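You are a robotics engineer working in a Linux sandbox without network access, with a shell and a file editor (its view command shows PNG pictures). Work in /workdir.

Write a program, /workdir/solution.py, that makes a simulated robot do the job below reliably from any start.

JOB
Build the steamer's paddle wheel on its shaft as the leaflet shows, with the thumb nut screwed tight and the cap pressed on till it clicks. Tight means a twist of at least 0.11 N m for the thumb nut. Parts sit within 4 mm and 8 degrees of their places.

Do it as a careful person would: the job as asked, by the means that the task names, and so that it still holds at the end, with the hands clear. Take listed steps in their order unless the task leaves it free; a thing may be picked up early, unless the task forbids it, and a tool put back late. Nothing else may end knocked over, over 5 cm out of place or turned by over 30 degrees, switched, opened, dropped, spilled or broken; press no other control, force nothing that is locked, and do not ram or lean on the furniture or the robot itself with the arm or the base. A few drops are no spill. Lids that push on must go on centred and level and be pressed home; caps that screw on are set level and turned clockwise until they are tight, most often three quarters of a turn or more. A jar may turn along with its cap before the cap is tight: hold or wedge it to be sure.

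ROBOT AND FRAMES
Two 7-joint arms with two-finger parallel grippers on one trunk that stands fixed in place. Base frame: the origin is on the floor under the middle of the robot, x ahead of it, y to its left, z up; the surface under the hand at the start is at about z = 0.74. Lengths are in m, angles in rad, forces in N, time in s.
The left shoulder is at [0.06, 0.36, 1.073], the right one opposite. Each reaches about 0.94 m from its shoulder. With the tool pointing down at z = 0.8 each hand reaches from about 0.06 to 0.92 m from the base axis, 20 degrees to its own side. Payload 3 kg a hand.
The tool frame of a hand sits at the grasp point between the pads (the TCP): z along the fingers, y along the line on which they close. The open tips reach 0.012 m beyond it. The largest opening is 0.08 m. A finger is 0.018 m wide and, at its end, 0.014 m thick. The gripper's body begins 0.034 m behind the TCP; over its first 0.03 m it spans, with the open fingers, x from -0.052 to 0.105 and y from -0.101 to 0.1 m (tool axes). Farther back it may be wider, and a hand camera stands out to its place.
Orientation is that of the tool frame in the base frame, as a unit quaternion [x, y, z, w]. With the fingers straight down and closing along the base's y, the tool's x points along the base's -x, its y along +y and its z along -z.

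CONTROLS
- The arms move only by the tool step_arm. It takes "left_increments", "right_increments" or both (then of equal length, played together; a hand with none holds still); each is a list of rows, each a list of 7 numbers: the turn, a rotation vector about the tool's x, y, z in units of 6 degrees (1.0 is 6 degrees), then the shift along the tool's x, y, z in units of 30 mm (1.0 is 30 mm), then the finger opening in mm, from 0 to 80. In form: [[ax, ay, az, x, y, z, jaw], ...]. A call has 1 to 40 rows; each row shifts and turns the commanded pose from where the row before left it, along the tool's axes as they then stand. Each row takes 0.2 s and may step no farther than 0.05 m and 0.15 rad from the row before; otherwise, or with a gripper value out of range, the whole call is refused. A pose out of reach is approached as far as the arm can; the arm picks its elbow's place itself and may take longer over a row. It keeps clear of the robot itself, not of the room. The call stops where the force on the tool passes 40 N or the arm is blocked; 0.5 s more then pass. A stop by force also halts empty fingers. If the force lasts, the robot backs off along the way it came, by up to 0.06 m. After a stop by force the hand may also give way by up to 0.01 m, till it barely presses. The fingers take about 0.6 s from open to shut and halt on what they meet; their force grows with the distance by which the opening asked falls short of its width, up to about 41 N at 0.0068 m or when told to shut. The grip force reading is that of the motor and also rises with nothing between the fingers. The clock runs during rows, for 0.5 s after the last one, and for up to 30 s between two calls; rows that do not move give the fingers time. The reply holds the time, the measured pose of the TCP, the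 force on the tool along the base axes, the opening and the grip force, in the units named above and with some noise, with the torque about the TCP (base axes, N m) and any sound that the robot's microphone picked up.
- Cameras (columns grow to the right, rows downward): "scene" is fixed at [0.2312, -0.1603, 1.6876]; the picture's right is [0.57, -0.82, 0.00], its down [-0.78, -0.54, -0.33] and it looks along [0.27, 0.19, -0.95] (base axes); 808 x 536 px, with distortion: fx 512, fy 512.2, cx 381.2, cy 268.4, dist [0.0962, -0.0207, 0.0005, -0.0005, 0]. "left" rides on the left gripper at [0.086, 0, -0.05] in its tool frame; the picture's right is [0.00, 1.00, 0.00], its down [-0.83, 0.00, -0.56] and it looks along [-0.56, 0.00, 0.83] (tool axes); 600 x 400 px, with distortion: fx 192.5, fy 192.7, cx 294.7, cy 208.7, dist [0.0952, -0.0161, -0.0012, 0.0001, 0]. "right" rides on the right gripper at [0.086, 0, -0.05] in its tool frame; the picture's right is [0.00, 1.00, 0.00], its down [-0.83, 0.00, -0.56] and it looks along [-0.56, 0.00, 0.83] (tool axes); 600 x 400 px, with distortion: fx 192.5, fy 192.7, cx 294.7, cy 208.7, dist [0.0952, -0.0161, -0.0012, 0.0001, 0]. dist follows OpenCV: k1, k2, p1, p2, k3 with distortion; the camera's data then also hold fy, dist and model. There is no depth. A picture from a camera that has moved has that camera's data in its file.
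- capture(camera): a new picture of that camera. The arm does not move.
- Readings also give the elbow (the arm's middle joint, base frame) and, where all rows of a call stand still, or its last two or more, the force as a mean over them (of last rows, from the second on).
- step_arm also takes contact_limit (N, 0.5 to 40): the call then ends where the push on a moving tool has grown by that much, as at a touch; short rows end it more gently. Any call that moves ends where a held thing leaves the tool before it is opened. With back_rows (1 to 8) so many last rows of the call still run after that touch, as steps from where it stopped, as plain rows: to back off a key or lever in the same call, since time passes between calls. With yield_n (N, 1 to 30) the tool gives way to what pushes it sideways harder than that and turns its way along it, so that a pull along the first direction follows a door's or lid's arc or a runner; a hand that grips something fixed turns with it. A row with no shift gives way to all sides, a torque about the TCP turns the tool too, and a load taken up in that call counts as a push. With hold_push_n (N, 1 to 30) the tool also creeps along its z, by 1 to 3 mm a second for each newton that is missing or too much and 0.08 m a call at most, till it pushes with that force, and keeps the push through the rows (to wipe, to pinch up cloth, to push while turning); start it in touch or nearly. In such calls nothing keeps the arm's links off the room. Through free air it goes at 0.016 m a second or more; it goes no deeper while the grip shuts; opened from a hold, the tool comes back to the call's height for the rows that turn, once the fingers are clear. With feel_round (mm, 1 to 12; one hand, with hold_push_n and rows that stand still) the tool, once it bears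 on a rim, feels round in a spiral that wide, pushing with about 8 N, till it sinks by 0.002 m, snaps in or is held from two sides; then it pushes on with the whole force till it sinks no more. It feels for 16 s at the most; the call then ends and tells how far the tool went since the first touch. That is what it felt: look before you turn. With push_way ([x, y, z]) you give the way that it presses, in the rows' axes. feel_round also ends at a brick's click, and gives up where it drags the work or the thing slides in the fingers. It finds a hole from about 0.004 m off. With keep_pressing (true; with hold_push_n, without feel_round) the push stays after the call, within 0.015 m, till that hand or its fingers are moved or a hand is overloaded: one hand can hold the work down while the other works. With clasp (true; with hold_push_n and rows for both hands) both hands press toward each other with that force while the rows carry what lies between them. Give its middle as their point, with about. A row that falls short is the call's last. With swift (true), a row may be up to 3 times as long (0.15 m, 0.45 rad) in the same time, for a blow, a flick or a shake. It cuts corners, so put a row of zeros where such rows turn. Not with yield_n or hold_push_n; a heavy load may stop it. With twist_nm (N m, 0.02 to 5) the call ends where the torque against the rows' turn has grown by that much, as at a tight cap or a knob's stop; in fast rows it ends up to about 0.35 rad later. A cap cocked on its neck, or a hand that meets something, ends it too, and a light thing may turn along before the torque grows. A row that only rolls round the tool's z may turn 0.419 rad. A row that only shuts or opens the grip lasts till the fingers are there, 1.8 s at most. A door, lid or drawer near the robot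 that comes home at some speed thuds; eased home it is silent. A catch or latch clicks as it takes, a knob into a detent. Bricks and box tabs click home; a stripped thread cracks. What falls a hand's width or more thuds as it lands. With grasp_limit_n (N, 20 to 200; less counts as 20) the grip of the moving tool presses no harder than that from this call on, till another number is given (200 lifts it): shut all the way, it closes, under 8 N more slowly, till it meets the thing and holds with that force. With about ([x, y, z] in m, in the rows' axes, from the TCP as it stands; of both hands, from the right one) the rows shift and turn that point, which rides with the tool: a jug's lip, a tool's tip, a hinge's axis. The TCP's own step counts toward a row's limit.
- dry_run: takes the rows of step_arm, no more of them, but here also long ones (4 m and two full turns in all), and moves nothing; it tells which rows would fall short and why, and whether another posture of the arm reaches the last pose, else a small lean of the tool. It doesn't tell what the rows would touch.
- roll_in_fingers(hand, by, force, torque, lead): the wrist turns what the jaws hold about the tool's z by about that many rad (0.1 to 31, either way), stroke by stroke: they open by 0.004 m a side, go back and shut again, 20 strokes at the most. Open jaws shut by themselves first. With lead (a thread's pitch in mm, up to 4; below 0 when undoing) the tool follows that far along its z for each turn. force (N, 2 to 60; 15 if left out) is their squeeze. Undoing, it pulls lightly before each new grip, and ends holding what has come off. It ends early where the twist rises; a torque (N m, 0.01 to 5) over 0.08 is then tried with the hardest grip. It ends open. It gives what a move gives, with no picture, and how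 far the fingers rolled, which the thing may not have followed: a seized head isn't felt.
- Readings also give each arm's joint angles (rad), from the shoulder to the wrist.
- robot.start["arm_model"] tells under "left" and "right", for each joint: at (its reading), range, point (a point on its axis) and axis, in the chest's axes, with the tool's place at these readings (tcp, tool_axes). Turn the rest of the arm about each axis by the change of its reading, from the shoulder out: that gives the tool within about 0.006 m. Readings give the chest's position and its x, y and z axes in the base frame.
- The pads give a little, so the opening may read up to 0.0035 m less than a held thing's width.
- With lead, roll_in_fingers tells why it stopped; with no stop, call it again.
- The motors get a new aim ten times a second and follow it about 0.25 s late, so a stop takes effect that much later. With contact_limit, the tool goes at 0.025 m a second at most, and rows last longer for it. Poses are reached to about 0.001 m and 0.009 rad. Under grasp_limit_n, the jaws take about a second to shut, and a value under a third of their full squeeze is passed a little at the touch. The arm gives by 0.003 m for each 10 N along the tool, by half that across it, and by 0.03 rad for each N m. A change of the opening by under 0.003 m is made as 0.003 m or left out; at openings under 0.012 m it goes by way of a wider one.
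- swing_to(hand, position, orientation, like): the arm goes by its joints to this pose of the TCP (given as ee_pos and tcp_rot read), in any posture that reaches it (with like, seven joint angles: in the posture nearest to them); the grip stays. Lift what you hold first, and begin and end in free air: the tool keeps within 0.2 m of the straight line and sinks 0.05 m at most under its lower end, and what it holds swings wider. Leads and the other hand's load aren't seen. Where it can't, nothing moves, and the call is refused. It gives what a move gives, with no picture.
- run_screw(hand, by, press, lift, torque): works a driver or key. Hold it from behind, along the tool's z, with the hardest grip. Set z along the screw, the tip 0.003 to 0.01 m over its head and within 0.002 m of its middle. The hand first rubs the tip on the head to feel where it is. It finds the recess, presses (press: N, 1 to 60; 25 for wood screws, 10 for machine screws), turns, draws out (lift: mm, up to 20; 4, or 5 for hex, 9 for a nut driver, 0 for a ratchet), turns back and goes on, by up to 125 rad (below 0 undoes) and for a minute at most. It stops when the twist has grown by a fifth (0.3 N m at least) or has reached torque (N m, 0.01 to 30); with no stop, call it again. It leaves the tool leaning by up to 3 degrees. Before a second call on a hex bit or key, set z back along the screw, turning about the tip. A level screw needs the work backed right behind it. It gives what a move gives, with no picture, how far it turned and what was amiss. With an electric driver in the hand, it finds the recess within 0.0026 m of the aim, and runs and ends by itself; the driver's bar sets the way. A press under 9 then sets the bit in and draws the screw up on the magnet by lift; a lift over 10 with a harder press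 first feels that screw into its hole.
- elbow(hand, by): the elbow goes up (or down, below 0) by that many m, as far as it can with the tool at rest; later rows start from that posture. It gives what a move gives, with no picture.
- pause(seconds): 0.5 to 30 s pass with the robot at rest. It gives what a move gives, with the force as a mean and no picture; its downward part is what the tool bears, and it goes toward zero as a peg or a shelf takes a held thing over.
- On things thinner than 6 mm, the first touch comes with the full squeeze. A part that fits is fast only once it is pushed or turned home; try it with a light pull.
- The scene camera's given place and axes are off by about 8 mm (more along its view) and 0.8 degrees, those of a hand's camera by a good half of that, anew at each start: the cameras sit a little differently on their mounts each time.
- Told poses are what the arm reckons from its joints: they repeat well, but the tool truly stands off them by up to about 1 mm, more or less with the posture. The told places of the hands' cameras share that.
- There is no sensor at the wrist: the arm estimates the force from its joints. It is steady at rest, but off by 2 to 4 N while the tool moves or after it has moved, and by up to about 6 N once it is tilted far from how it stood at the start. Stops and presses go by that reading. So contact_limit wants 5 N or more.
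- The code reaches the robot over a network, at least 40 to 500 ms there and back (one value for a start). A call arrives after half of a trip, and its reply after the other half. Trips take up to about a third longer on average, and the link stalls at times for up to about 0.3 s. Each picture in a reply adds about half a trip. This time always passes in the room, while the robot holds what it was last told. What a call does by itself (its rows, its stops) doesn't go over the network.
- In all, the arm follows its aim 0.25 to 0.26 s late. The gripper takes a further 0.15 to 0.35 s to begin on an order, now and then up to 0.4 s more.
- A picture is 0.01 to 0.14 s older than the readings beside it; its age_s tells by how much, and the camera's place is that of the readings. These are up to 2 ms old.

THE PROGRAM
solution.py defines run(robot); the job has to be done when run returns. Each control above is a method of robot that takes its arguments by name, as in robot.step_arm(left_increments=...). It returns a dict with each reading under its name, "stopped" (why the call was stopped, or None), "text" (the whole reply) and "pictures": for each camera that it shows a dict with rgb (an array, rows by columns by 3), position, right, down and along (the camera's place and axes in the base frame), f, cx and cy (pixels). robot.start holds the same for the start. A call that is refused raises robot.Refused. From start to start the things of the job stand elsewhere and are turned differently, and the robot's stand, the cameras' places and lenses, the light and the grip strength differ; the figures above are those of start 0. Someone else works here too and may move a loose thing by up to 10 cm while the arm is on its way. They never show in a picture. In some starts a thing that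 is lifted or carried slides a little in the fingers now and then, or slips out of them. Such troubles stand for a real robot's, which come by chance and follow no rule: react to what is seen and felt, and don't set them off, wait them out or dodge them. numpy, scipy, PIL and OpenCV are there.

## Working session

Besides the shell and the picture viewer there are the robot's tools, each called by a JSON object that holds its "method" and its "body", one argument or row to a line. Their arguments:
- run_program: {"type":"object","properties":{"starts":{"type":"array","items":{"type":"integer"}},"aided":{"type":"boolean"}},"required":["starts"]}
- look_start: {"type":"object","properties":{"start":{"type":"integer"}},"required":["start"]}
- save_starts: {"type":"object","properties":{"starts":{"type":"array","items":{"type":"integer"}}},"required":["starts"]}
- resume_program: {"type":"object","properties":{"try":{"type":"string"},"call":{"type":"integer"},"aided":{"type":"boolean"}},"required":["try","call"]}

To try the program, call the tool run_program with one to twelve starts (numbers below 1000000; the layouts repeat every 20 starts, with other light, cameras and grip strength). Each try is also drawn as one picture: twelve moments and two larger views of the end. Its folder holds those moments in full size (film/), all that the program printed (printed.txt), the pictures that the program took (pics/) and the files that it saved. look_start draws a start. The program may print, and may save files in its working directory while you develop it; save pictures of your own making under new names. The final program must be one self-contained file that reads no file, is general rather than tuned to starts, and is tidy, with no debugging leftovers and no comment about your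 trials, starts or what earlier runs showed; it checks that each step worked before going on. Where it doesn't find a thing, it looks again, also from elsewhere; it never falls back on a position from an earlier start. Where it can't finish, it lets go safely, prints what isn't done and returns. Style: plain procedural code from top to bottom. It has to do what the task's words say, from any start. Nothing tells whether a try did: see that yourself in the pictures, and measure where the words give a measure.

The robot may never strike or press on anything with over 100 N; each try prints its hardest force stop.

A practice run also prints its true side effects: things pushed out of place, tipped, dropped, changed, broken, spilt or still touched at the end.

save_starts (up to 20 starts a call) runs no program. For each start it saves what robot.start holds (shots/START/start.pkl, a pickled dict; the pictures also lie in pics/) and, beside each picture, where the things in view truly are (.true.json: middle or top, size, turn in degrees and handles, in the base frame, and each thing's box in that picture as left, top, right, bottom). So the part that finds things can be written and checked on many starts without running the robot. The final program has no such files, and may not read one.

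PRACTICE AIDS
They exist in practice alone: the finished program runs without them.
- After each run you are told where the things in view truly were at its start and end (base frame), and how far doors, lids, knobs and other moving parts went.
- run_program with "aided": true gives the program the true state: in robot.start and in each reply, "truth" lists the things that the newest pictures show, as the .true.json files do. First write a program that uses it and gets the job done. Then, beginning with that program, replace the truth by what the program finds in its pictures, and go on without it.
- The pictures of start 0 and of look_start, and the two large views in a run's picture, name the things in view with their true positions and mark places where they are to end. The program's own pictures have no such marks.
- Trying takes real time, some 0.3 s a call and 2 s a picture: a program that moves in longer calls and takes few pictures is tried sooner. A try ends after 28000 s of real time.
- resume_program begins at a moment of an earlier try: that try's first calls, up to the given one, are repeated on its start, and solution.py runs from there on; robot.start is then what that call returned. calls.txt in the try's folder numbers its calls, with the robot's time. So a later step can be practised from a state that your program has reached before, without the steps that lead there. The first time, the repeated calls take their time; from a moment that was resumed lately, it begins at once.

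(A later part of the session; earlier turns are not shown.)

{"method": "run_program", "body": {
  "starts": [202,204,207,212,216,219,205,208,210,213,214,217],
  "aided": true
}}

```text
start 202: the program ran to its end; ended at 626 s after 373 calls; force stops 0; side effects: pw paddle3 is still touched; picture: runs/023_start202/film.png
truly, at the start (base frame, m): wheel shaft stand middle [0.455, -0.045, 0.827], turned -118.0 degrees; wheel rim middle [0.379, 0.13, 0.758], turned 30.0 degrees; wheel rim middle [0.569, 0.177, 0.758], turned -86.0 degrees; spacer sleeve middle [0.379, -0.166, 0.773], turned -144.0 degrees; paddle board middle [0.37, -0.214, 0.787], turned -96.0 degrees; paddle board middle [0.43, -0.22, 0.787], turned -96.0 degrees; paddle board middle [0.49, -0.227, 0.787], turned -96.0 degrees; paddle board middle [0.549, -0.233, 0.787], turned -96.0 degrees; paddle board middle [0.363, -0.286, 0.787], turned -96.0 degrees; paddle board middle [0.422, -0.292, 0.787], turned -96.0 degrees; paddle board middle [0.482, -0.298, 0.787], turned -96.0 degrees; paddle board middle [0.542, -0.305, 0.787], turned -96.0 degrees; belt pulley middle [0.345, -0.105, 0.755], turned -10.0 degrees; thrust collar middle [0.547, -0.144, 0.754], turned -123.0 degrees; thumb nut middle [0.608, -0.043, 0.756], turned -174.0 degrees; shaft cap middle [0.426, -0.165, 0.757], turned 136.0 degrees
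truly, at the end (base frame, m): wheel shaft stand middle [0.454, -0.045, 0.827], turned -117.0 degrees; wheel rim middle [0.454, -0.045, 0.784], turned -25.0 degrees; wheel rim middle [0.569, 0.177, 0.758], turned -86.0 degrees; spacer sleeve middle [0.453, -0.045, 0.817], turned -131.0 degrees; paddle board middle [0.37, -0.214, 0.787], turned -96.0 degrees; paddle board middle [0.473, -0.002, 0.837], turned 66.0 degrees; paddle board middle [0.498, -0.028, 0.811], turned 20.0 degrees; paddle board middle [0.422, -0.292, 0.787], turned -96.0 degrees; paddle board middle [0.471, -0.09, 0.811], turned -69.0 degrees; paddle board middle [0.497, -0.065, 0.811], turned -25.0 degrees; belt pulley middle [0.345, -0.105, 0.755], turned -10.0 degrees; thrust collar middle [0.547, -0.144, 0.754], turned -123.0 degrees; thumb nut middle [0.608, -0.043, 0.756], turned -174.0 degrees; shaft cap middle [0.426, -0.165, 0.757], turned 136.0 degrees; paddle wheel work board middle [0.47, -0.034, 0.751], turned -96.0 degrees; paddle wheel leaflet middle [0.776, 0.055, 0.873], turned -91.0 degrees
#177 Setback: the paddle does not go on.
#216 Setback: the paddle does not go on.
#255 Setback: the paddle does not go on.
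#294 Setback: the paddle does not go on.
#333 Setback: the paddle does not go on.
#372 Setback: the paddle does not go on.
STOP paddle Unfinished('it failed time after time')

start 204: the program ran to its end; ended at 922 s after 417 calls; force stops 0; side effects: none; picture: runs/023_start204/film.png
truly, at the start (base frame, m): wheel shaft stand middle [0.743, -0.043, 0.827], turned 11.0 degrees; wheel rim middle [0.553, 0.188, 0.758], turned -91.0 degrees; wheel rim middle [0.735, 0.171, 0.758], turned 86.0 degrees; spacer sleeve middle [0.542, -0.133, 0.773], turned -124.0 degrees; paddle board middle [0.534, -0.23, 0.787], turned -91.0 degrees; paddle board middle [0.594, -0.231, 0.787], turned -91.0 degrees; paddle board middle [0.654, -0.232, 0.787], turned -91.0 degrees; paddle board middle [0.714, -0.233, 0.787], turned -91.0 degrees; paddle board middle [0.533, -0.302, 0.787], turned -91.0 degrees; paddle board middle [0.593, -0.303, 0.787], turned -91.0 degrees; paddle board middle [0.653, -0.304, 0.787], turned -91.0 degrees; paddle board middle [0.713, -0.305, 0.787], turned -91.0 degrees; belt pulley middle [0.503, 0.063, 0.755], turned -132.0 degrees; thrust collar middle [0.641, 0.043, 0.754], turned 148.0 degrees; thumb nut middle [0.593, 0.029, 0.756], turned -74.0 degrees; shaft cap middle [0.751, -0.267, 0.757], turned -20.0 degrees
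truly, at the end (base frame, m): wheel shaft stand middle [0.742, -0.04, 0.827], turned 12.0 degrees; wheel rim middle [0.742, -0.041, 0.85], turned 13.0 degrees; wheel rim middle [0.742, -0.04, 0.784], turned 102.0 degrees; spacer sleeve middle [0.742, -0.041, 0.817], turned -134.0 degrees; paddle board middle [0.783, -0.066, 0.811], turned -33.0 degrees; paddle board middle [0.732, 0.006, 0.811], turned 103.0 degrees; paddle board middle [0.702, -0.015, 0.811], turned 148.0 degrees; paddle board middle [0.752, -0.087, 0.811], turned -77.0 degrees; paddle board middle [0.789, -0.03, 0.811], turned 13.0 degrees; paddle board middle [0.768, 0.0, 0.811], turned 57.0 degrees; paddle board middle [0.695, -0.051, 0.811], turned -167.0 degrees; paddle board middle [0.716, -0.081, 0.811], turned -123.0 degrees; belt pulley middle [0.742, -0.041, 0.865], turned 12.0 degrees; thrust collar middle [0.742, -0.041, 0.876], turned 56.0 degrees; thumb nut middle [0.742, -0.04, 0.889], turned 89.0 degrees; shaft cap middle [0.742, -0.04, 0.905], turned -112.0 degrees
done

start 207: the program ran to its end; ended at 823 s after 453 calls; force stops 0; side effects: none; picture: runs/023_start207/film.png
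truly, at the start (base frame, m): wheel shaft stand middle [0.462, 0.002, 0.827], turned 10.0 degrees; wheel rim middle [0.503, 0.247, 0.758], turned -90.0 degrees; wheel rim middle [0.647, 0.239, 0.758], turned -80.0 degrees; spacer sleeve middle [0.571, 0.068, 0.773], turned 3.0 degrees; paddle board middle [0.49, -0.171, 0.787], turned -90.0 degrees; paddle board middle [0.55, -0.171, 0.787], turned -90.0 degrees; paddle board middle [0.61, -0.171, 0.787], turned -90.0 degrees; paddle board middle [0.67, -0.171, 0.787], turned -90.0 degrees; paddle board middle [0.49, -0.243, 0.787], turned -90.0 degrees; paddle board middle [0.55, -0.243, 0.787], turned -90.0 degrees; paddle board middle [0.61, -0.243, 0.787], turned -90.0 degrees; paddle board middle [0.67, -0.243, 0.787], turned -90.0 degrees; belt pulley middle [0.557, 0.012, 0.755], turned -179.0 degrees; thrust collar middle [0.625, -0.09, 0.754], turned -134.0 degrees; thumb nut middle [0.507, -0.095, 0.756], turned 161.0 degrees; shaft cap middle [0.475, 0.153, 0.757], turned -29.0 degrees
truly, at the end (base frame, m): wheel shaft stand middle [0.461, 0.002, 0.827], turned -80.0 degrees; wheel rim middle [0.461, 0.003, 0.784], turned -170.0 degrees; wheel rim middle [0.647, 0.239, 0.758], turned -80.0 degrees; spacer sleeve middle [0.461, 0.003, 0.817], turned -126.0 degrees; paddle board middle [0.422, 0.03, 0.811], turned 145.0 degrees; paddle board middle [0.539, -0.17, 0.786], turned -90.0 degrees; paddle board middle [0.5, -0.025, 0.811], turned -36.0 degrees; paddle board middle [0.469, -0.045, 0.811], turned -80.0 degrees; paddle board middle [0.453, 0.05, 0.811], turned 100.0 degrees; paddle board middle [0.414, -0.006, 0.811], turned -170.0 degrees; paddle board middle [0.572, -0.187, 0.759],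 turned -176.0 degrees; paddle board middle [0.434, -0.037, 0.811], turned -125.0 degrees; belt pulley middle [0.557, 0.012, 0.755], turned -179.0 degrees; thrust collar middle [0.625, -0.09, 0.754], turned -134.0 degrees; thumb nut middle [0.507, -0.095, 0.756], turned 161.0 degrees; shaft cap middle [0.475, 0.153, 0.757], turned -29.0 degrees
#39 Setback: the rim has left the fingers.
#166 Setback: the paddle has left the fingers.
#236 Setback: the paddle is not where it was.
#308 Setback: the paddle is not where it was.
#348 Setback: the paddle is not where it was.
#372 Setback: the paddle is not where it was.
#400 Setback: the paddle is not where it was.
#424 Setback: the paddle is not where it was.
#452 Setback: the paddle is not where it was.
STOP paddle Unfinished('it failed time after time')

start 212: the program ran to its end; ended at 922 s after 428 calls; force stops 0; side effects: none; picture: runs/023_start212/film.png
truly, at the start (base frame, m): wheel shaft stand middle [0.638, 0.055, 0.827], turned -90.0 degrees; wheel rim middle [0.432, 0.093, 0.758], turned -173.0 degrees; wheel rim middle [0.462, 0.27, 0.758], turned 163.0 degrees; spacer sleeve middle [0.655, -0.024, 0.773], turned -68.0 degrees; paddle board middle [0.435, -0.126, 0.787], turned -90.0 degrees; paddle board middle [0.495, -0.126, 0.787], turned -90.0 degrees; paddle board middle [0.555, -0.126, 0.787], turned -90.0 degrees; paddle board middle [0.615, -0.126, 0.787], turned -90.0 degrees; paddle board middle [0.435, -0.198, 0.787], turned -90.0 degrees; paddle board middle [0.495, -0.198, 0.787], turned -90.0 degrees; paddle board middle [0.555, -0.198, 0.787], turned -90.0 degrees; paddle board middle [0.615, -0.198, 0.787], turned -90.0 degrees; belt pulley middle [0.391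, -0.024, 0.755], turned 18.0 degrees; thrust collar middle [0.4, -0.127, 0.754], turned 49.0 degrees; thumb nut middle [0.655, 0.141, 0.756], turned -77.0 degrees; shaft cap middle [0.547, -0.037, 0.757], turned -142.0 degrees
truly, at the end (base frame, m): wheel shaft stand middle [0.637, 0.054, 0.827], turned -90.0 degrees; wheel rim middle [0.637, 0.054, 0.784], turned -178.0 degrees; wheel rim middle [0.637, 0.054, 0.85], turned 1.0 degrees; spacer sleeve middle [0.637, 0.055, 0.817], turned -93.0 degrees; paddle board middle [0.672, 0.022, 0.811], turned -44.0 degrees; paddle board middle [0.67, 0.089, 0.811], turned 47.0 degrees; paddle board middle [0.602, 0.087, 0.811], turned 136.0 degrees; paddle board middle [0.604, 0.02, 0.811], turned -134.0 degrees; paddle board middle [0.685, 0.056, 0.811], turned 1.0 degrees; paddle board middle [0.636, 0.102, 0.811], turned 91.0 degrees; paddle board middle [0.589, 0.053, 0.811], turned -179.0 degrees; paddle board middle [0.638, 0.007, 0.811], turned -89.0 degrees; belt pulley middle [0.637, 0.055, 0.865], turned -180.0 degrees; thrust collar middle [0.637, 0.055, 0.876], turned -25.0 degrees; thumb nut middle [0.637, 0.054, 0.889], turned 29.0 degrees; shaft cap middle [0.637, 0.054, 0.905], turned -155.0 degrees
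done

start 216: the program ran to its end; ended at 830 s after 416 calls; force stops 0; side effects: none; picture: runs/023_start216/film.png
truly, at the start (base frame, m): wheel shaft stand middle [0.67, 0.075, 0.827], turned -91.0 degrees; wheel rim middle [0.589, 0.304, 0.758], turned -91.0 degrees; wheel rim middle [0.733, 0.294, 0.758], turned -81.0 degrees; spacer sleeve middle [0.595, 0.094, 0.773], turned -113.0 degrees; paddle board middle [0.573, -0.114, 0.787], turned -91.0 degrees; paddle board middle [0.633, -0.115, 0.787], turned -91.0 degrees; paddle board middle [0.693, -0.115, 0.787], turned -91.0 degrees; paddle board middle [0.753, -0.116, 0.787], turned -91.0 degrees; paddle board middle [0.572, -0.186, 0.787], turned -91.0 degrees; paddle board middle [0.632, -0.187, 0.787], turned -91.0 degrees; paddle board middle [0.692, -0.187, 0.787], turned -91.0 degrees; paddle board middle [0.752, -0.188, 0.787], turned -91.0 degrees; belt pulley middle [0.569, 0.166, 0.755], turned -11.0 degrees; thrust collar middle [0.794, 0.003, 0.754], turned -11.0 degrees; thumb nut middle [0.703, -0.004, 0.756], turned -150.0 degrees; shaft cap middle [0.795, -0.064, 0.757], turned -101.0 degrees
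truly, at the end (base frame, m): wheel shaft stand middle [0.669, 0.076, 0.827], turned -95.0 degrees; wheel rim middle [0.669, 0.076, 0.85], turned 87.0 degrees; wheel rim middle [0.669, 0.076, 0.784], turned -93.0 degrees; spacer sleeve middle [0.669, 0.075, 0.817], turned -157.0 degrees; paddle board middle [0.717, 0.073, 0.811], turned -3.0 degrees; paddle board middle [0.704, 0.108, 0.811], turned 42.0 degrees; paddle board middle [0.621, 0.078, 0.811], turned 176.0 degrees; paddle board middle [0.701, 0.04, 0.811], turned -48.0 degrees; paddle board middle [0.671, 0.123, 0.811], turned 87.0 degrees; paddle board middle [0.637, 0.111, 0.811], turned 131.0 degrees; paddle board middle [0.666, 0.028, 0.811], turned -94.0 degrees; paddle board middle [0.633, 0.044, 0.811], turned -138.0 degrees; belt pulley middle [0.669, 0.076, 0.865], turned 176.0 degrees; thrust collar middle [0.669, 0.076, 0.876], turned 151.0 degrees; thumb nut middle [0.669, 0.076, 0.889], turned 176.0 degrees; shaft cap middle [0.669, 0.076, 0.905], turned 150.0 degrees
done

start 219: the program ran to its end; ended at 580 s after 351 calls; force stops 0; side effects: pw paddle7 is still touched; picture: runs/023_start219/film.png
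truly, at the start (base frame, m): wheel shaft stand middle [0.619, 0.115, 0.827], turned -21.0 degrees; wheel rim middle [0.514, 0.347, 0.758], turned -91.0 degrees; wheel rim middle [0.658, 0.335, 0.758], turned -81.0 degrees; spacer sleeve middle [0.644, 0.23, 0.773], turned 148.0 degrees; paddle board middle [0.492, -0.071, 0.787], turned -91.0 degrees; paddle board middle [0.551, -0.072, 0.787], turned -91.0 degrees; paddle board middle [0.611, -0.074, 0.787], turned -91.0 degrees; paddle board middle [0.671, -0.075, 0.787], turned -91.0 degrees; paddle board middle [0.49, -0.143, 0.787], turned -91.0 degrees; paddle board middle [0.55, -0.144, 0.787], turned -91.0 degrees; paddle board middle [0.61, -0.146, 0.787], turned -91.0 degrees; paddle board middle [0.67, -0.147, 0.787], turned -91.0 degrees; belt pulley middle [0.494, 0.15, 0.755], turned -175.0 degrees; thrust collar middle [0.709, 0.182, 0.754], turned 63.0 degrees; thumb nut middle [0.573, 0.025, 0.756], turned 156.0 degrees; shaft cap middle [0.486, 0.036, 0.757], turned -125.0 degrees
truly, at the end (base frame, m): wheel shaft stand middle [0.62, 0.115, 0.827], turned -21.0 degrees; wheel rim middle [0.514, 0.347, 0.758], turned -91.0 degrees; wheel rim middle [0.62, 0.115, 0.784], turned 161.0 degrees; spacer sleeve middle [0.62, 0.116, 0.817], turned 149.0 degrees; paddle board middle [0.492, -0.071, 0.787], turned -91.0 degrees; paddle board middle [0.552, -0.072, 0.787], turned -91.0 degrees; paddle board middle [0.612, -0.074, 0.787], turned -91.0 degrees; paddle board middle [0.636, 0.07, 0.811], turned -64.0 degrees; paddle board middle [0.49, -0.143, 0.787], turned -91.0 degrees; paddle board middle [0.55, -0.144, 0.787], turned -91.0 degrees; paddle board middle [0.575, 0.094, 0.837], turned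 -155.0 degrees; paddle board middle [0.608, 0.068, 0.811], turned -109.0 degrees; belt pulley middle [0.494, 0.15, 0.755], turned -175.0 degrees; thrust collar middle [0.709, 0.182, 0.754], turned 63.0 degrees; thumb nut middle [0.573, 0.025, 0.756], turned 156.0 degrees; shaft cap middle [0.486, 0.036, 0.757], turned -125.0 degrees
#155 Setback: the paddle does not go on.
#194 Setback: the paddle does not go on.
#233 Setback: the paddle does not go on.
#272 Setback: the paddle does not go on.
#311 Setback: the paddle does not go on.
#350 Setback: the paddle does not go on.
STOP paddle Unfinished('it failed time after time')

start 205: the program ran to its end; ended at 1032 s after 498 calls; force stops 0; side effects: pw pulley is still touched; picture: runs/023_start205/film.png
truly, at the start (base frame, m): wheel shaft stand middle [0.612, 0.141, 0.827], turned 5.0 degrees; wheel rim middle [0.416, 0.377, 0.758], turned 138.0 degrees; wheel rim middle [0.625, 0.312, 0.758], turned 8.0 degrees; spacer sleeve middle [0.401, 0.169, 0.773], turned 71.0 degrees; paddle board middle [0.435, -0.026, 0.787], turned -90.0 degrees; paddle board middle [0.495, -0.026, 0.787], turned -90.0 degrees; paddle board middle [0.555, -0.026, 0.787], turned -90.0 degrees; paddle board middle [0.615, -0.026, 0.787], turned -90.0 degrees; paddle board middle [0.435, -0.098, 0.787], turned -90.0 degrees; paddle board middle [0.495, -0.098, 0.787], turned -90.0 degrees; paddle board middle [0.555, -0.098, 0.787], turned -90.0 degrees; paddle board middle [0.615, -0.098, 0.787], turned -90.0 degrees; belt pulley middle [0.395, 0.05, 0.755], turned 145.0 degrees; thrust collar middle [0.404, 0.211, 0.754], turned -118.0 degrees; thumb nut middle [0.662, -0.012, 0.756], turned -77.0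 degrees; shaft cap middle [0.441, 0.147, 0.757], turned -50.0 degrees
truly, at the end (base frame, m): wheel shaft stand middle [0.613, 0.142, 0.827], turned -130.0 degrees; wheel rim middle [0.613, 0.142, 0.85], turned 140.0 degrees; wheel rim middle [0.613, 0.142, 0.784], turned -130.0 degrees; spacer sleeve middle [0.613, 0.142, 0.817], turned -59.0 degrees; paddle board middle [0.649, 0.112, 0.811], turned -40.0 degrees; paddle board middle [0.617, 0.095, 0.811], turned -84.0 degrees; paddle board middle [0.66, 0.147, 0.811], turned 6.0 degrees; paddle board middle [0.643, 0.179, 0.811], turned 50.0 degrees; paddle board middle [0.582, 0.106, 0.811], turned -130.0 degrees; paddle board middle [0.565, 0.138, 0.811], turned -175.0 degrees; paddle board middle [0.576, 0.173, 0.811], turned 139.0 degrees; paddle board middle [0.608, 0.19, 0.811], turned 95.0 degrees; belt pulley middle [0.611, 0.144, 0.942], turned -120.0 degrees; thrust collar middle [0.404, 0.211, 0.754], turned -118.0 degrees; thumb nut middle [0.662, -0.012, 0.756], turned -77.0 degrees; shaft cap middle [0.441, 0.147, 0.757], turned -50.0 degrees
#319 Setback: the pulley does not go on.
#355 Setback: the pulley does not go on.
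#370 Setback: the pulley has left the fingers.
#425 Setback: the pulley does not go on.
#461 Setback: the pulley does not go on.
#497 Setback: the pulley does not go on.
STOP pulley Unfinished('it failed time after time')

start 208: the program ran to its end; ended at 1072 s after 569 calls; force stops 0; side effects: none; picture: runs/023_start208/film.png
truly, at the start (base frame, m): wheel shaft stand middle [0.524, 0.158, 0.827], turned -39.0 degrees; wheel rim middle [0.495, 0.398, 0.758], turned -154.0 degrees; wheel rim middle [0.683, 0.392, 0.758], turned -78.0 degrees; spacer sleeve middle [0.654, 0.099, 0.773], turned -179.0 degrees; paddle board middle [0.543, -0.024, 0.787], turned -88.0 degrees; paddle board middle [0.603, -0.022, 0.787], turned -88.0 degrees; paddle board middle [0.663, -0.019, 0.787], turned -88.0 degrees; paddle board middle [0.723, -0.017, 0.787], turned -88.0 degrees; paddle board middle [0.545, -0.096, 0.787], turned -88.0 degrees; paddle board middle [0.605, -0.094, 0.787], turned -88.0 degrees; paddle board middle [0.665, -0.091, 0.787], turned -88.0 degrees; paddle board middle [0.725, -0.089, 0.787], turned -88.0 degrees; belt pulley middle [0.752, 0.126, 0.755], turned 94.0 degrees; thrust collar middle [0.664, 0.215, 0.754], turned -172.0 degrees; thumb nut middle [0.502, 0.263, 0.756], turned 36.0 degrees; shaft cap middle [0.551, 0.029, 0.757], turned 8.0 degrees
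truly, at the end (base frame, m): wheel shaft stand middle [0.522, 0.16, 0.827], turned 140.0 degrees; wheel rim middle [0.522, 0.16, 0.784], turned 51.0 degrees; wheel rim middle [0.522, 0.16, 0.85], turned -129.0 degrees; spacer sleeve middle [0.522, 0.16, 0.817], turned 7.0 degrees; paddle board middle [0.559, 0.13, 0.811], turned -39.0 degrees; paddle board middle [0.527, 0.113, 0.811], turned -84.0 degrees; paddle board middle [0.552, 0.198, 0.811], turned 51.0 degrees; paddle board middle [0.517, 0.208, 0.811], turned 96.0 degrees; paddle board middle [0.492, 0.123, 0.811], turned -129.0 degrees; paddle board middle [0.474, 0.155, 0.811], turned -174.0 degrees; paddle board middle [0.57, 0.166, 0.811], turned 6.0 degrees; paddle board middle [0.485, 0.19, 0.811], turned 141.0 degrees; belt pulley middle [0.522, 0.16, 0.865], turned -40.0 degrees; thrust collar middle [0.522, 0.16, 0.876], turned -166.0 degrees; thumb nut middle [0.522, 0.16, 0.889], turned -18.0 degrees; shaft cap middle [0.522, 0.16, 0.905], turned 135.0 degrees
#60 Setback: the rim does not go on.
#96 Setback: the rim does not go on.
#132 Setback: the rim does not go on.
#433 Setback: the pulley does not go on.
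done

start 210: the program ran to its end; ended at 473 s after 322 calls; force stops 0; side effects: pw paddle4 is still touched; picture: runs/023_start210/film.png
truly, at the start (base frame, m): wheel shaft stand middle [0.707, -0.04, 0.827], turned -153.0 degrees; wheel rim middle [0.623, 0.214, 0.758], turned -95.0 degrees; wheel rim middle [0.766, 0.192, 0.758], turned -85.0 degrees; spacer sleeve middle [0.776, -0.144, 0.773], turned 36.0 degrees; paddle board middle [0.571, -0.201, 0.787], turned -95.0 degrees; paddle board middle [0.631, -0.207, 0.787], turned -95.0 degrees; paddle board middle [0.691, -0.213, 0.787], turned -95.0 degrees; paddle board middle [0.75, -0.219, 0.787], turned -95.0 degrees; paddle board middle [0.564, -0.273, 0.787], turned -95.0 degrees; paddle board middle [0.624, -0.279, 0.787], turned -95.0 degrees; paddle board middle [0.684, -0.284, 0.787], turned -95.0 degrees; paddle board middle [0.743, -0.29, 0.787], turned -95.0 degrees; belt pulley middle [0.562, 0.003, 0.755], turned -140.0 degrees; thrust collar middle [0.68, 0.082, 0.754], turned -37.0 degrees; thumb nut middle [0.553, 0.069, 0.756], turned -119.0 degrees; shaft cap middle [0.672, -0.156, 0.757], turned -38.0 degrees
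truly, at the end (base frame, m): wheel shaft stand middle [0.707, -0.039, 0.827], turned -153.0 degrees; wheel rim middle [0.623, 0.214, 0.758], turned -95.0 degrees; wheel rim middle [0.707, -0.039, 0.784], turned -63.0 degrees; spacer sleeve middle [0.707, -0.039, 0.817], turned -104.0 degrees; paddle board middle [0.571, -0.201, 0.787], turned -95.0 degrees; paddle board middle [0.631, -0.207, 0.787], turned -95.0 degrees; paddle board middle [0.691, -0.213, 0.787], turned -95.0 degrees; paddle board middle [0.724, -0.078, 0.83], turned -60.0 degrees; paddle board middle [0.564, -0.273, 0.787], turned -95.0 degrees; paddle board middle [0.624, -0.279, 0.787], turned -95.0 degrees; paddle board middle [0.692, -0.085, 0.811], turned -108.0 degrees; belt pulley middle [0.562, 0.003, 0.755], turned -140.0 degrees; thrust collar middle [0.68, 0.082, 0.754], turned -37.0 degrees; thumb nut middle [0.553, 0.069, 0.756], turned -119.0 degrees; shaft cap middle [0.672, -0.156, 0.757], turned -38.0 degrees; paddle wheel work board middle [0.669, -0.02, 0.751], turned -95.0 degrees
#126 Setback: the paddle does not go on.
#165 Setback: the paddle does not go on.
#204 Setback: the paddle does not go on.
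#243 Setback: the paddle does not go on.
#282 Setback: the paddle does not go on.
#321 Setback: the paddle does not go on.
STOP paddle Unfinished('it failed time after time')

start 213: the program ran to its end; ended at 935 s after 480 calls; force stops 0; side effects: none; picture: runs/023_start213/film.png
truly, at the start (base frame, m): wheel shaft stand middle [0.647, -0.004, 0.827], turned -87.0 degrees; wheel rim middle [0.553, 0.219, 0.758], turned -87.0 degrees; wheel rim middle [0.728, 0.211, 0.758], turned -169.0 degrees; spacer sleeve middle [0.721, 0.024, 0.773], turned 107.0 degrees; paddle board middle [0.561, -0.199, 0.787], turned -87.0 degrees; paddle board middle [0.621, -0.196, 0.787], turned -87.0 degrees; paddle board middle [0.681, -0.193, 0.787], turned -87.0 degrees; paddle board middle [0.741, -0.19, 0.787], turned -87.0 degrees; paddle board middle [0.565, -0.271, 0.787], turned -87.0 degrees; paddle board middle [0.625, -0.268, 0.787], turned -87.0 degrees; paddle board middle [0.685, -0.265, 0.787], turned -87.0 degrees; paddle board middle [0.744, -0.262, 0.787], turned -87.0 degrees; belt pulley middle [0.51, -0.036, 0.755], turned -75.0 degrees; thrust collar middle [0.75, 0.073, 0.754], turned -116.0 degrees; thumb nut middle [0.725, -0.066, 0.756], turned -172.0 degrees; shaft cap middle [0.514, -0.18, 0.757], turned 86.0 degrees
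truly, at the end (base frame, m): wheel shaft stand middle [0.646, -0.005, 0.827], turned -88.0 degrees; wheel rim middle [0.646, -0.005, 0.85], turned 93.0 degrees; wheel rim middle [0.646, -0.005, 0.784], turned -177.0 degrees; spacer sleeve middle [0.646, -0.005, 0.817], turned -144.0 degrees; paddle board middle [0.694, -0.002, 0.811], turned 3.0 degrees; paddle board middle [0.644, 0.043, 0.811], turned 93.0 degrees; paddle board middle [0.598, -0.007, 0.811], turned -177.0 degrees; paddle board middle [0.648, -0.052, 0.811], turned -88.0 degrees; paddle board middle [0.678, 0.031, 0.811], turned 47.0 degrees; paddle board middle [0.61, 0.028, 0.811], turned 138.0 degrees; paddle board middle [0.614, -0.04, 0.811], turned -132.0 degrees; paddle board middle [0.681, -0.037, 0.811], turned -43.0 degrees; belt pulley middle [0.646, -0.005, 0.865], turned 92.0 degrees; thrust collar middle [0.646, -0.005, 0.876], turned -38.0 degrees; thumb nut middle [0.646, -0.005, 0.889], turned -125.0 degrees; shaft cap middle [0.646, -0.005, 0.905], turned -47.0 degrees
#309 Setback: the rim does not go on.
done

start 214: the program ran to its end; ended at 1237 s after 550 calls; force stops 0; side effects: none; picture: runs/023_start214/film.png
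truly, at the start (base frame, m): wheel shaft stand middle [0.579, 0.117, 0.827], turned 172.0 degrees; wheel rim middle [0.519, 0.29, 0.758], turned -93.0 degrees; wheel rim middle [0.663, 0.276, 0.758], turned -83.0 degrees; spacer sleeve middle [0.671, 0.074, 0.773], turned 78.0 degrees; paddle board middle [0.488, -0.127, 0.787], turned -93.0 degrees; paddle board middle [0.548, -0.13, 0.787], turned -93.0 degrees; paddle board middle [0.608, -0.132, 0.787], turned -93.0 degrees; paddle board middle [0.668, -0.135, 0.787], turned -93.0 degrees; paddle board middle [0.485, -0.199, 0.787], turned -93.0 degrees; paddle board middle [0.545, -0.202, 0.787], turned -93.0 degrees; paddle board middle [0.605, -0.204, 0.787], turned -93.0 degrees; paddle board middle [0.665, -0.207, 0.787], turned -93.0 degrees; belt pulley middle [0.456, 0.087, 0.755], turned -109.0 degrees; thrust collar middle [0.571, -0.016, 0.754], turned 98.0 degrees; thumb nut middle [0.477, 0.173, 0.756], turned 6.0 degrees; shaft cap middle [0.446, -0.144, 0.757], turned 18.0 degrees
truly, at the end (base frame, m): wheel shaft stand middle [0.579, 0.117, 0.827], turned 175.0 degrees; wheel rim middle [0.579, 0.116, 0.85], turned 175.0 degrees; wheel rim middle [0.579, 0.117, 0.784], turned -95.0 degrees; spacer sleeve middle [0.578, 0.117, 0.817], turned 73.0 degrees; paddle board middle [0.615, 0.148, 0.811], turned 40.0 degrees; paddle board middle [0.548, 0.153, 0.811], turned 130.0 degrees; paddle board middle [0.531, 0.121, 0.811], turned 175.0 degrees; paddle board middle [0.61, 0.08, 0.811], turned -50.0 degrees; paddle board middle [0.583, 0.164, 0.811], turned 85.0 degrees; paddle board middle [0.627, 0.112, 0.811], turned -5.0 degrees; paddle board middle [0.542, 0.086, 0.811], turned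 -140.0 degrees; paddle board middle [0.575, 0.069, 0.811], turned -95.0 degrees; belt pulley middle [0.579, 0.116, 0.865], turned -5.0 degrees; thrust collar middle [0.579, 0.116, 0.876], turned -16.0 degrees; thumb nut middle [0.579, 0.117, 0.889], turned -58.0 degrees; shaft cap middle [0.579, 0.117, 0.905], turned -16.0 degrees
#318 Setback: the pulley does not go on.
#354 Setback: the pulley does not go on.
#393 Setback: the collar is not between the fingers.
#437 Setback: the collar has left the fingers.
done

start 217: the program ran to its end; ended at 928 s after 424 calls; force stops 0; side effects: none; picture: runs/023_start217/film.png
truly, at the start (base frame, m): wheel shaft stand middle [0.528, -0.017, 0.827], turned 171.0 degrees; wheel rim middle [0.441, 0.242, 0.758], turned -90.0 degrees; wheel rim middle [0.585, 0.233, 0.758], turned -80.0 degrees; spacer sleeve middle [0.652, 0.129, 0.773], turned -18.0 degrees; paddle board middle [0.428, -0.176, 0.787], turned -90.0 degrees; paddle board middle [0.488, -0.176, 0.787], turned -90.0 degrees; paddle board middle [0.548, -0.177, 0.787], turned -90.0 degrees; paddle board middle [0.608, -0.177, 0.787], turned -90.0 degrees; paddle board middle [0.427, -0.248, 0.787], turned -90.0 degrees; paddle board middle [0.487, -0.248, 0.787], turned -90.0 degrees; paddle board middle [0.547, -0.249, 0.787], turned -90.0 degrees; paddle board middle [0.607, -0.249, 0.787], turned -90.0 degrees; belt pulley middle [0.429, -0.06, 0.755], turned 34.0 degrees; thrust collar middle [0.618, 0.06, 0.754], turned 172.0 degrees; thumb nut middle [0.645, -0.064, 0.756], turned 171.0 degrees; shaft cap middle [0.653, 0.019, 0.757], turned -100.0 degrees
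truly, at the end (base frame, m): wheel shaft stand middle [0.528, -0.016, 0.827], turned 172.0 degrees; wheel rim middle [0.528, -0.016, 0.85], turned -8.0 degrees; wheel rim middle [0.528, -0.015, 0.784], turned -99.0 degrees; spacer sleeve middle [0.529, -0.015, 0.817], turned -57.0 degrees; paddle board middle [0.5, 0.023, 0.811], turned 127.0 degrees; paddle board middle [0.49, -0.044, 0.811], turned -143.0 degrees; paddle board middle [0.567, 0.013, 0.811], turned 37.0 degrees; paddle board middle [0.521, -0.063, 0.811], turned -98.0 degrees; paddle board middle [0.535, 0.032, 0.811], turned 82.0 degrees; paddle board middle [0.481, -0.008, 0.811], turned 172.0 degrees; paddle board middle [0.557, -0.054, 0.811], turned -53.0 degrees; paddle board middle [0.576, -0.022, 0.811], turned -8.0 degrees; belt pulley middle [0.528, -0.016, 0.865], turned 172.0 degrees; thrust collar middle [0.528, -0.016, 0.876], turned -106.0 degrees; thumb nut middle [0.528, -0.016, 0.889], turned -17.0 degrees; shaft cap middle [0.528, -0.016, 0.905], turned 87.0 degrees
done
```

```bash
cd /workdir/runs; for s in 202 204 207 212 216 219 205 208 210 213 214 217; do echo "=== $s"; grep -E "TRUTH" 023_start$s/log.txt | sed -E 's/ +/ /g; s/TRUTH //; s/ at \[[^]]*\]//' | awk '{k=$2 $3; if (c[k]++<5) printf "%s;", $0} END {print ""}'; done
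```

```text
=== 202
 #155 paddle held off [ 0.8 0.2 -8.7] tilt 1; #157 paddle held off [ 0. 0.7 -9. ] tilt 2; #159 paddle held off [ 0.1 0.9 -8.3] tilt 2; #183 paddle held off [-2.9 -0.4 -8. ] tilt 19; #194 paddle held off [ 0.3 0.3 -8.3] tilt 1;
=== 204
 #381 paddle off [ 7.7 7.8 -0.4] tilt 0; #381 paddle off [-10.5 -0.1 -0.4] tilt 0; #381 paddle off [-6.6 -7.7 -0.4] tilt 0; #381 paddle off [11.6 0.2 -0.4] tilt 0; #381 paddle off [-0.2 10.6 -0.4] tilt 0;
=== 207
 #45 rim off [-147.1 7.6 0. ] tilt 0; #170 paddle off [-11.5 0.9 -0.9] tilt 21; #170 paddle off [ 21.5 -16.1 -27.9] tilt 90;
=== 212
 #377 paddle off [ 2.4 4.5 -0.3] tilt 0; #377 paddle off [-2.9 5.4 -0.3] tilt 0; #377 paddle off [ 0.3 5.9 -0.3] tilt 0; #379 paddle off [ 8.6 6.8 -0.6] tilt 0; #379 paddle off [-6.4 9.6 -0.6] tilt 0;
=== 216
 #378 paddle off [ 1.1 9. -0.7] tilt 0; #378 paddle off [-5.7 6.7 -0.7] tilt 0; #378 paddle off [-2.7 -8.9 -0.7] tilt 0; #378 paddle off [ 6.9 5. -0.7] tilt 0; #378 paddle off [-9.7 1.9 -0.7] tilt 0;
=== 219
 #133 paddle held off [ 0.5 -0.5 -8.9] tilt 1; #135 paddle held off [ 0.3 -0.3 -8.8] tilt 1; #137 paddle held off [ 0.3 -0.4 -8.4] tilt 0; #161 paddle off [-3.4 -0.9 -0.7] tilt 8; #161 paddle held off [-2.4 -0.3 -9. ] tilt 18; #172 paddle held off [-0.4 0.3 -8.4] tilt 0; #220 paddle off [ 4.5 -1.7 -0.6] tilt 8; #259 paddle off [-3.9 1.9 -0.6] tilt 8; #351 paddle off [ 5.1 -2.1 -0.9] tilt 8;
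=== 205
 #335 pulley held off [-0.3 4.6 -0. ] tilt 1; #337 pulley held off [-0.4 4.5 -1.2] tilt 0; #360 pulley held off [-4.8 -0.3 -0.5] tilt 2; #376 pulley off [423. 426. 749.] tilt 180; #430 pulley held off [-0.8 -0.1 -0.8] tilt 179;
=== 208
 #427 pulley held off [-0.6 0.5 -1.1] tilt 2; #429 pulley held off [-0.4 0.8 -0.6] tilt 2; #514 paddle off [ 1.4 -11.8 -0.9] tilt 0; #514 paddle off [-9.3 -9.9 -0.9] tilt 0; #514 paddle off [12. 5.4 -0.9] tilt 0; #514 paddle off [ 5.6 14.2 -0.9] tilt 0; #514 paddle off [-15.8 -1.1 -0.9] tilt 0;
=== 210
 #40 rim held off [-0.5 -0. -2.9] tilt 1; #104 paddle held off [ 0.3 -0.4 -9. ] tilt 2; #106 paddle held off [-0.3 -0.7 -8.5] tilt 2; #108 paddle held off [ 0.1 -0.3 -9.1] tilt 2; #120 paddle held off [-0.1 -0.3 -8.6] tilt 2; #132 paddle held off [-2.9 0.3 -8.5] tilt 19;
=== 213
 #442 paddle off [-2.8 -4.7 0.1] tilt 0; #442 paddle off [ 4.5 -4.5 0.1] tilt 0; #442 paddle off [4.3 2.8 0.1] tilt 0; #442 paddle off [ 0.8 -6.3 0.1] tilt 0; #442 paddle off [ 6.1 -0.9 0.1] tilt 0;
=== 214
 #312 pulley held off [0.2 1.5 0.2] tilt 2; #443 collar off [469. -82. 749.] tilt 0; #514 paddle off [ 0.2 6.1 -1.1] tilt 0; #514 paddle off [-7.6 1.4 -1.1] tilt 0; #514 paddle off [-7.1 -3.8 -1.1] tilt 0; #514 paddle off [ 6. -1.7 -1.1] tilt 0; #514 paddle off [-3.9 4.7 -1.1] tilt 0; #514 nut held off [0.9 3. 0.7] tilt 0;
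=== 217
 #388 paddle off [ 4.5 -8.8 0.2] tilt 0; #388 paddle off [9.1 4.2 0.2] tilt 0; #388 paddle off [-8.5 -4.2 0.2] tilt 0; #388 paddle off [3.4 8.8 0.2] tilt 0; #388 paddle off [-2.8 -8.8 0.2] tilt 0;
```

```bash
cd /workdir/runs; c(){ cut -c1-${1:-210}; }; echo 207; grep -B7 -m1 "Setback: the rim" 023_start207/log.txt | c 170; sed -n '30,41p' 023_start207/calls.txt | tr '\n' ';'; echo; grep -B6 -m1 "Setback: the paddle has" 023_start207/log.txt | c 170;  echo 214; grep -B7 -m1 "Setback: the collar is" 023_start214/log.txt | c 170; grep -B6 -m1 "Setback: the collar has" 023_start214/log.txt | c 170; echo 210; grep -A12 -m1 "grasp rim" 023_start210/log.txt | grep -v "^#" | c; echo 202;  grep -B4 -A8 -m1 "TRUTH #155" 023_start202/log.txt | c
```

```text
207
#30 t70 step_arm l {'contact_limit': 12} p[502.4 247.1 818.7] F[ 0.3 -0.7  0.9] Tz-0.03 gap36.5 gf0 
 fit43 [31] | rim [503.3 247.  750.5] y-0.1 d[-0.8  0.4  1.5  0.   0.  -0. ] m0.88 n2818
#32 t72 step_arm l {'contact_limit': 8} p[503.1 247.2 788.2] F[-0.4 -0.2 -0.1] Tz0.17 gap36.5 gf0 
#33 t74 step_arm l {'contact_limit': 8} p[502.9 246.6 770.7] F[ 0.9 -0.6 -0.6] Tz0.03 gap36.5 gf0 
 fit44 [31, 34] | rim [503.3 247.  750.6] y-0.1 d[-0.   0.   0.1  0.   0.   0. ] m0.82 n5370
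#37 t78 step_arm l {} p[502.3 246.8 920.5] F[ 0.4  0.1 -0.5] Tz-0.15 gap0.0 gf24 stopped in row 4 (left hand): the held thing left the tool; the commanded p
#39 t80 step_arm l {'contact_limit': 12} p[461.9   2.3 955.5] F[-0.9 -0.5 -0.1] Tz0.00 gap0.0 gf24 
Setback: the rim has left the fingers.
30 69.8 s step_arm;31 69.9 s capture;32 72.2 s step_arm;33 73.6 s step_arm;34 73.8 s capture;35 75.2 s step_arm;36 76.4 s step_arm;37 77.7 s step_arm;38 79.6 s swing_to;39 80.4 s step_arm;40 81.6 s step_arm;41 83.9 s swing_to;
#159 t275 step_arm r {'contact_limit': 8} p[ 610.3 -242.7  834. ] F[-0.6 -1.1  2.1] Tz-0.03 gap16.6 gf0 
#160 t277 step_arm r {'contact_limit': 8} p[ 610.2 -242.1  815.4] F[ 0.5 -2.4  2.3] Tz0.19 gap16.6 gf0 
 fit115 [158, 161] | kit [571.2  19.5 749.8] y-0.2 d[ 0.4  0.4  0.8 -0.   0.  -0.1] m0.83 n4371
 fit116 [158, 161] | paddle [ 610.5 -242.6  751.8] y89.8 d[ 0. -0. -0.  0. -0. -0.] m0.88 n460
#165 t282 swing_to r {} p[ 601.1 -185.6  993.9] F[0.2 0.9 1.2] Tz0.05 gap0.0 gf24 stopped (right hand): the held thing left the tool; the commanded pose is n heard: thud
#166 t293 step_arm r {'contact_limit': 12} p[ 491.5   38.7 1000.6] F[ 1.3 -2.3  0.5] Tz0.01 gap0.0 gf24 
Setback: the paddle has left the fingers.
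214
  grasp collar right 0.7 [90.  0.]
#387 t744 step_arm l {'contact_limit': 12} p[ 360.7  419.3 1050.1] F[2.  0.2 1.8] Tz0.05 gap55.9 gf0 
#389 t753 step_arm r {'contact_limit': 12} p[571.4 -15.3 812.9] F[-0.3  0.7  1.2] Tz0.01 gap34.0 gf0 
 fit149 [390] | collar [571.9 -15.4 750.1] y-0.0 d[-0.4  0.1 -0.1 -0.   0.  -0. ] m0.67 n125
#391 t756 step_arm r {'contact_limit': 8} p[571.9 -15.7 782.4] F[-1.5  0.8  1.2] Tz0.06 gap34.0 gf0 
#392 t757 step_arm r {'contact_limit': 8} p[572.5 -15.6 764.4] F[-0.1  0.3  1.3] Tz0.11 gap34.0 gf0 
 fit150 [390, 393] | collar [572.  -15.8 750.6] y0.0 d[ 0.1 -0.4  0.5  0.  -0.   0. ] m0.56 n307
Setback: the collar is not between the fingers.
 fit169 [429] | collar [571.5 -15.2 749.7] y0.0 d[-0.4  0.4 -0.1  0.   0.   0. ] m0.84 n119
#430 t848 step_arm l {'contact_limit': 8} p[571.2 -15.1 782. ] F[ 0.2 -0.5  0. ] Tz-0.02 gap34.3 gf0 
#431 t849 step_arm l {'contact_limit': 8} p[571.1 -15.  763.8] F[ 0.  -1.4  1. ] Tz0.03 gap34.3 gf0 
 fit170 [429, 432] | collar [571.4 -15.2 749.8] y0.0 d[-0.1 -0.   0.1  0.   0.   0. ] m0.71 n289
#436 t857 swing_to l {} p[590.5  91.3 949.7] F[0.7 0.5 0.3] Tz-0.09 gap0.0 gf19 stopped (left hand): the held thing left the tool; the commanded pose is no heard: thud
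#437 t860 step_arm l {'contact_limit': 12} p[592.  127.5 950.5] F[ 1.1 -1.3  0.3] Tz0.05 gap0.0 gf20 
Setback: the collar has left the fingers.
210
  grasp rim left 0.2 [297.1   0. ]
 fit43 [31] | rim [765.8 191.7 750.1] y4.5 d[-0.   0.8  1.1  0.   0.  -0. ] m0.87 n2599
 fit44 [31, 34] | rim [765.9 191.6 750.2] y4.5 d[ 0.1 -0.2  0.   0.   0.   0. ] m0.86 n5027
  TRUTH #40 rim held at [707. -39. 943.] off [-0.5 -0.  -2.9] tilt 1
 fit45 [40] | wheel [707.  -39.4 750.2] y27.8 d[-0.2 -0.2 -0.  -0.  -0.   0.5] m0.86 n274 | rim in [ -0.3   0.   20.9   0.1  -0.1 -69.2] d[ 0.1 -0.2 -1.2 -0.   0.1  2. ] m0.93 n2407
 fit46 [40, 42] | wheel [707.  -39.4 750.4] y27.3 d[-0.  -0.   0.2 -0.  -0.  -0.4] m0.82 n565 | rim in [ -0.1   0.1  19.9  -0.2   0.2 -67.8] d[ 0.1 -0.  -0.3  0.3  0.2  0.6] m0.39 n4805
 fit47 [40, 42] | shaft [706.4 -38.9 750.5] y27.0 d[ 0.7 -1.2  0.1  0.   0.  -0.3] m0.76 n162 | rim in [ -0.3   0.1  20.9   0.1  -0.1 -69.2] d[-0.  -0.2 -0.9 -0.4 -0.1  1.4] m0.92 n4815
202
#148 t263 step_arm r {'contact_limit': 8} p[ 489.6 -226.4  816.3] F[ 0.8 -0.9 -0.7] Tz-0.07 gap16.5 gf0 
 fit81 [146, 149] | kit [469.7 -33.5 750. ] y-6.0 d[ 0.3  0.   0.9 -0.   0.  -0. ] m0.80 n3393
 fit82 [146, 149] | paddle [ 489.5 -226.6  752. ] y84.0 d[-0.  -0.1 -0.   0.  -0.   0. ] m0.88 n435
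#154 t272 step_arm r {'contact_limit': 12} p[ 474.2   -2.3 1001.1] F[ 0.1  1.2 -0.2] Tz-0.01 gap4.4 gf32 
  TRUTH #155 paddle held at [475.  -2. 964.] off [ 0.8  0.2 -8.7] tilt 1
 fit83 [155] | wheel [452.7 -44.1 749.6] y63.3 d[-0.   0.5 -0.2  0.  -0.  -1.2] m0.74 n1284 | paddle in [ 20.1  -0.1  61.2  28.1  -0.1 177.5] d[-0.   0.   0.   0.1 -0.   0.3] m0.70 n203
#156 t279 step_arm r {'contact_limit': 8} p[473.8  -1.1 876.4] F[ 0.8 -1.2 -0.9] Tz-0.09 gap4.4 gf32 
  TRUTH #157 paddle held at [474.   0. 839.] off [ 0.   0.7 -9. ] tilt 2
 fit84 [157] | wheel [453.  -44.7 749.6] y63.3 d[-0.4 -0.5  0.   0.   0.   0. ] m0.84 n1682 | paddle in [  20.1   -0.1   61.2  -28.2    0.1 -177.7] d[-0.  0.  0.  0. -0. -0.] m0.83 n211
#158 t281 step_arm r {'contact_limit': 8} p[473.8  -2.2 859.7] F[ 0.1  0.4 -1.5] Tz0.01 gap4.4 gf32 
  TRUTH #159 paddle held at [474.  -1. 823.] off [ 0.1  0.9 -8.3] tilt 2
 fit85 [157, 159] | wheel [453.  -44.8 749.7] y63.3 d[-0.  -0.1  0.1  0.   0.  -0. ] m0.82 n3223 | paddle in [  20.1   -0.    61.2  -28.2    0.1 -177.7] d[-0. -0.  0.  0. -0. -0.] m0.83 n426
#160 t283 step_arm r {'contact_limit': 8} p[474.1  -1.7 849.6] F[-0.3  0.3 -0.8] Tz0.03 gap4.4 gf32 
```

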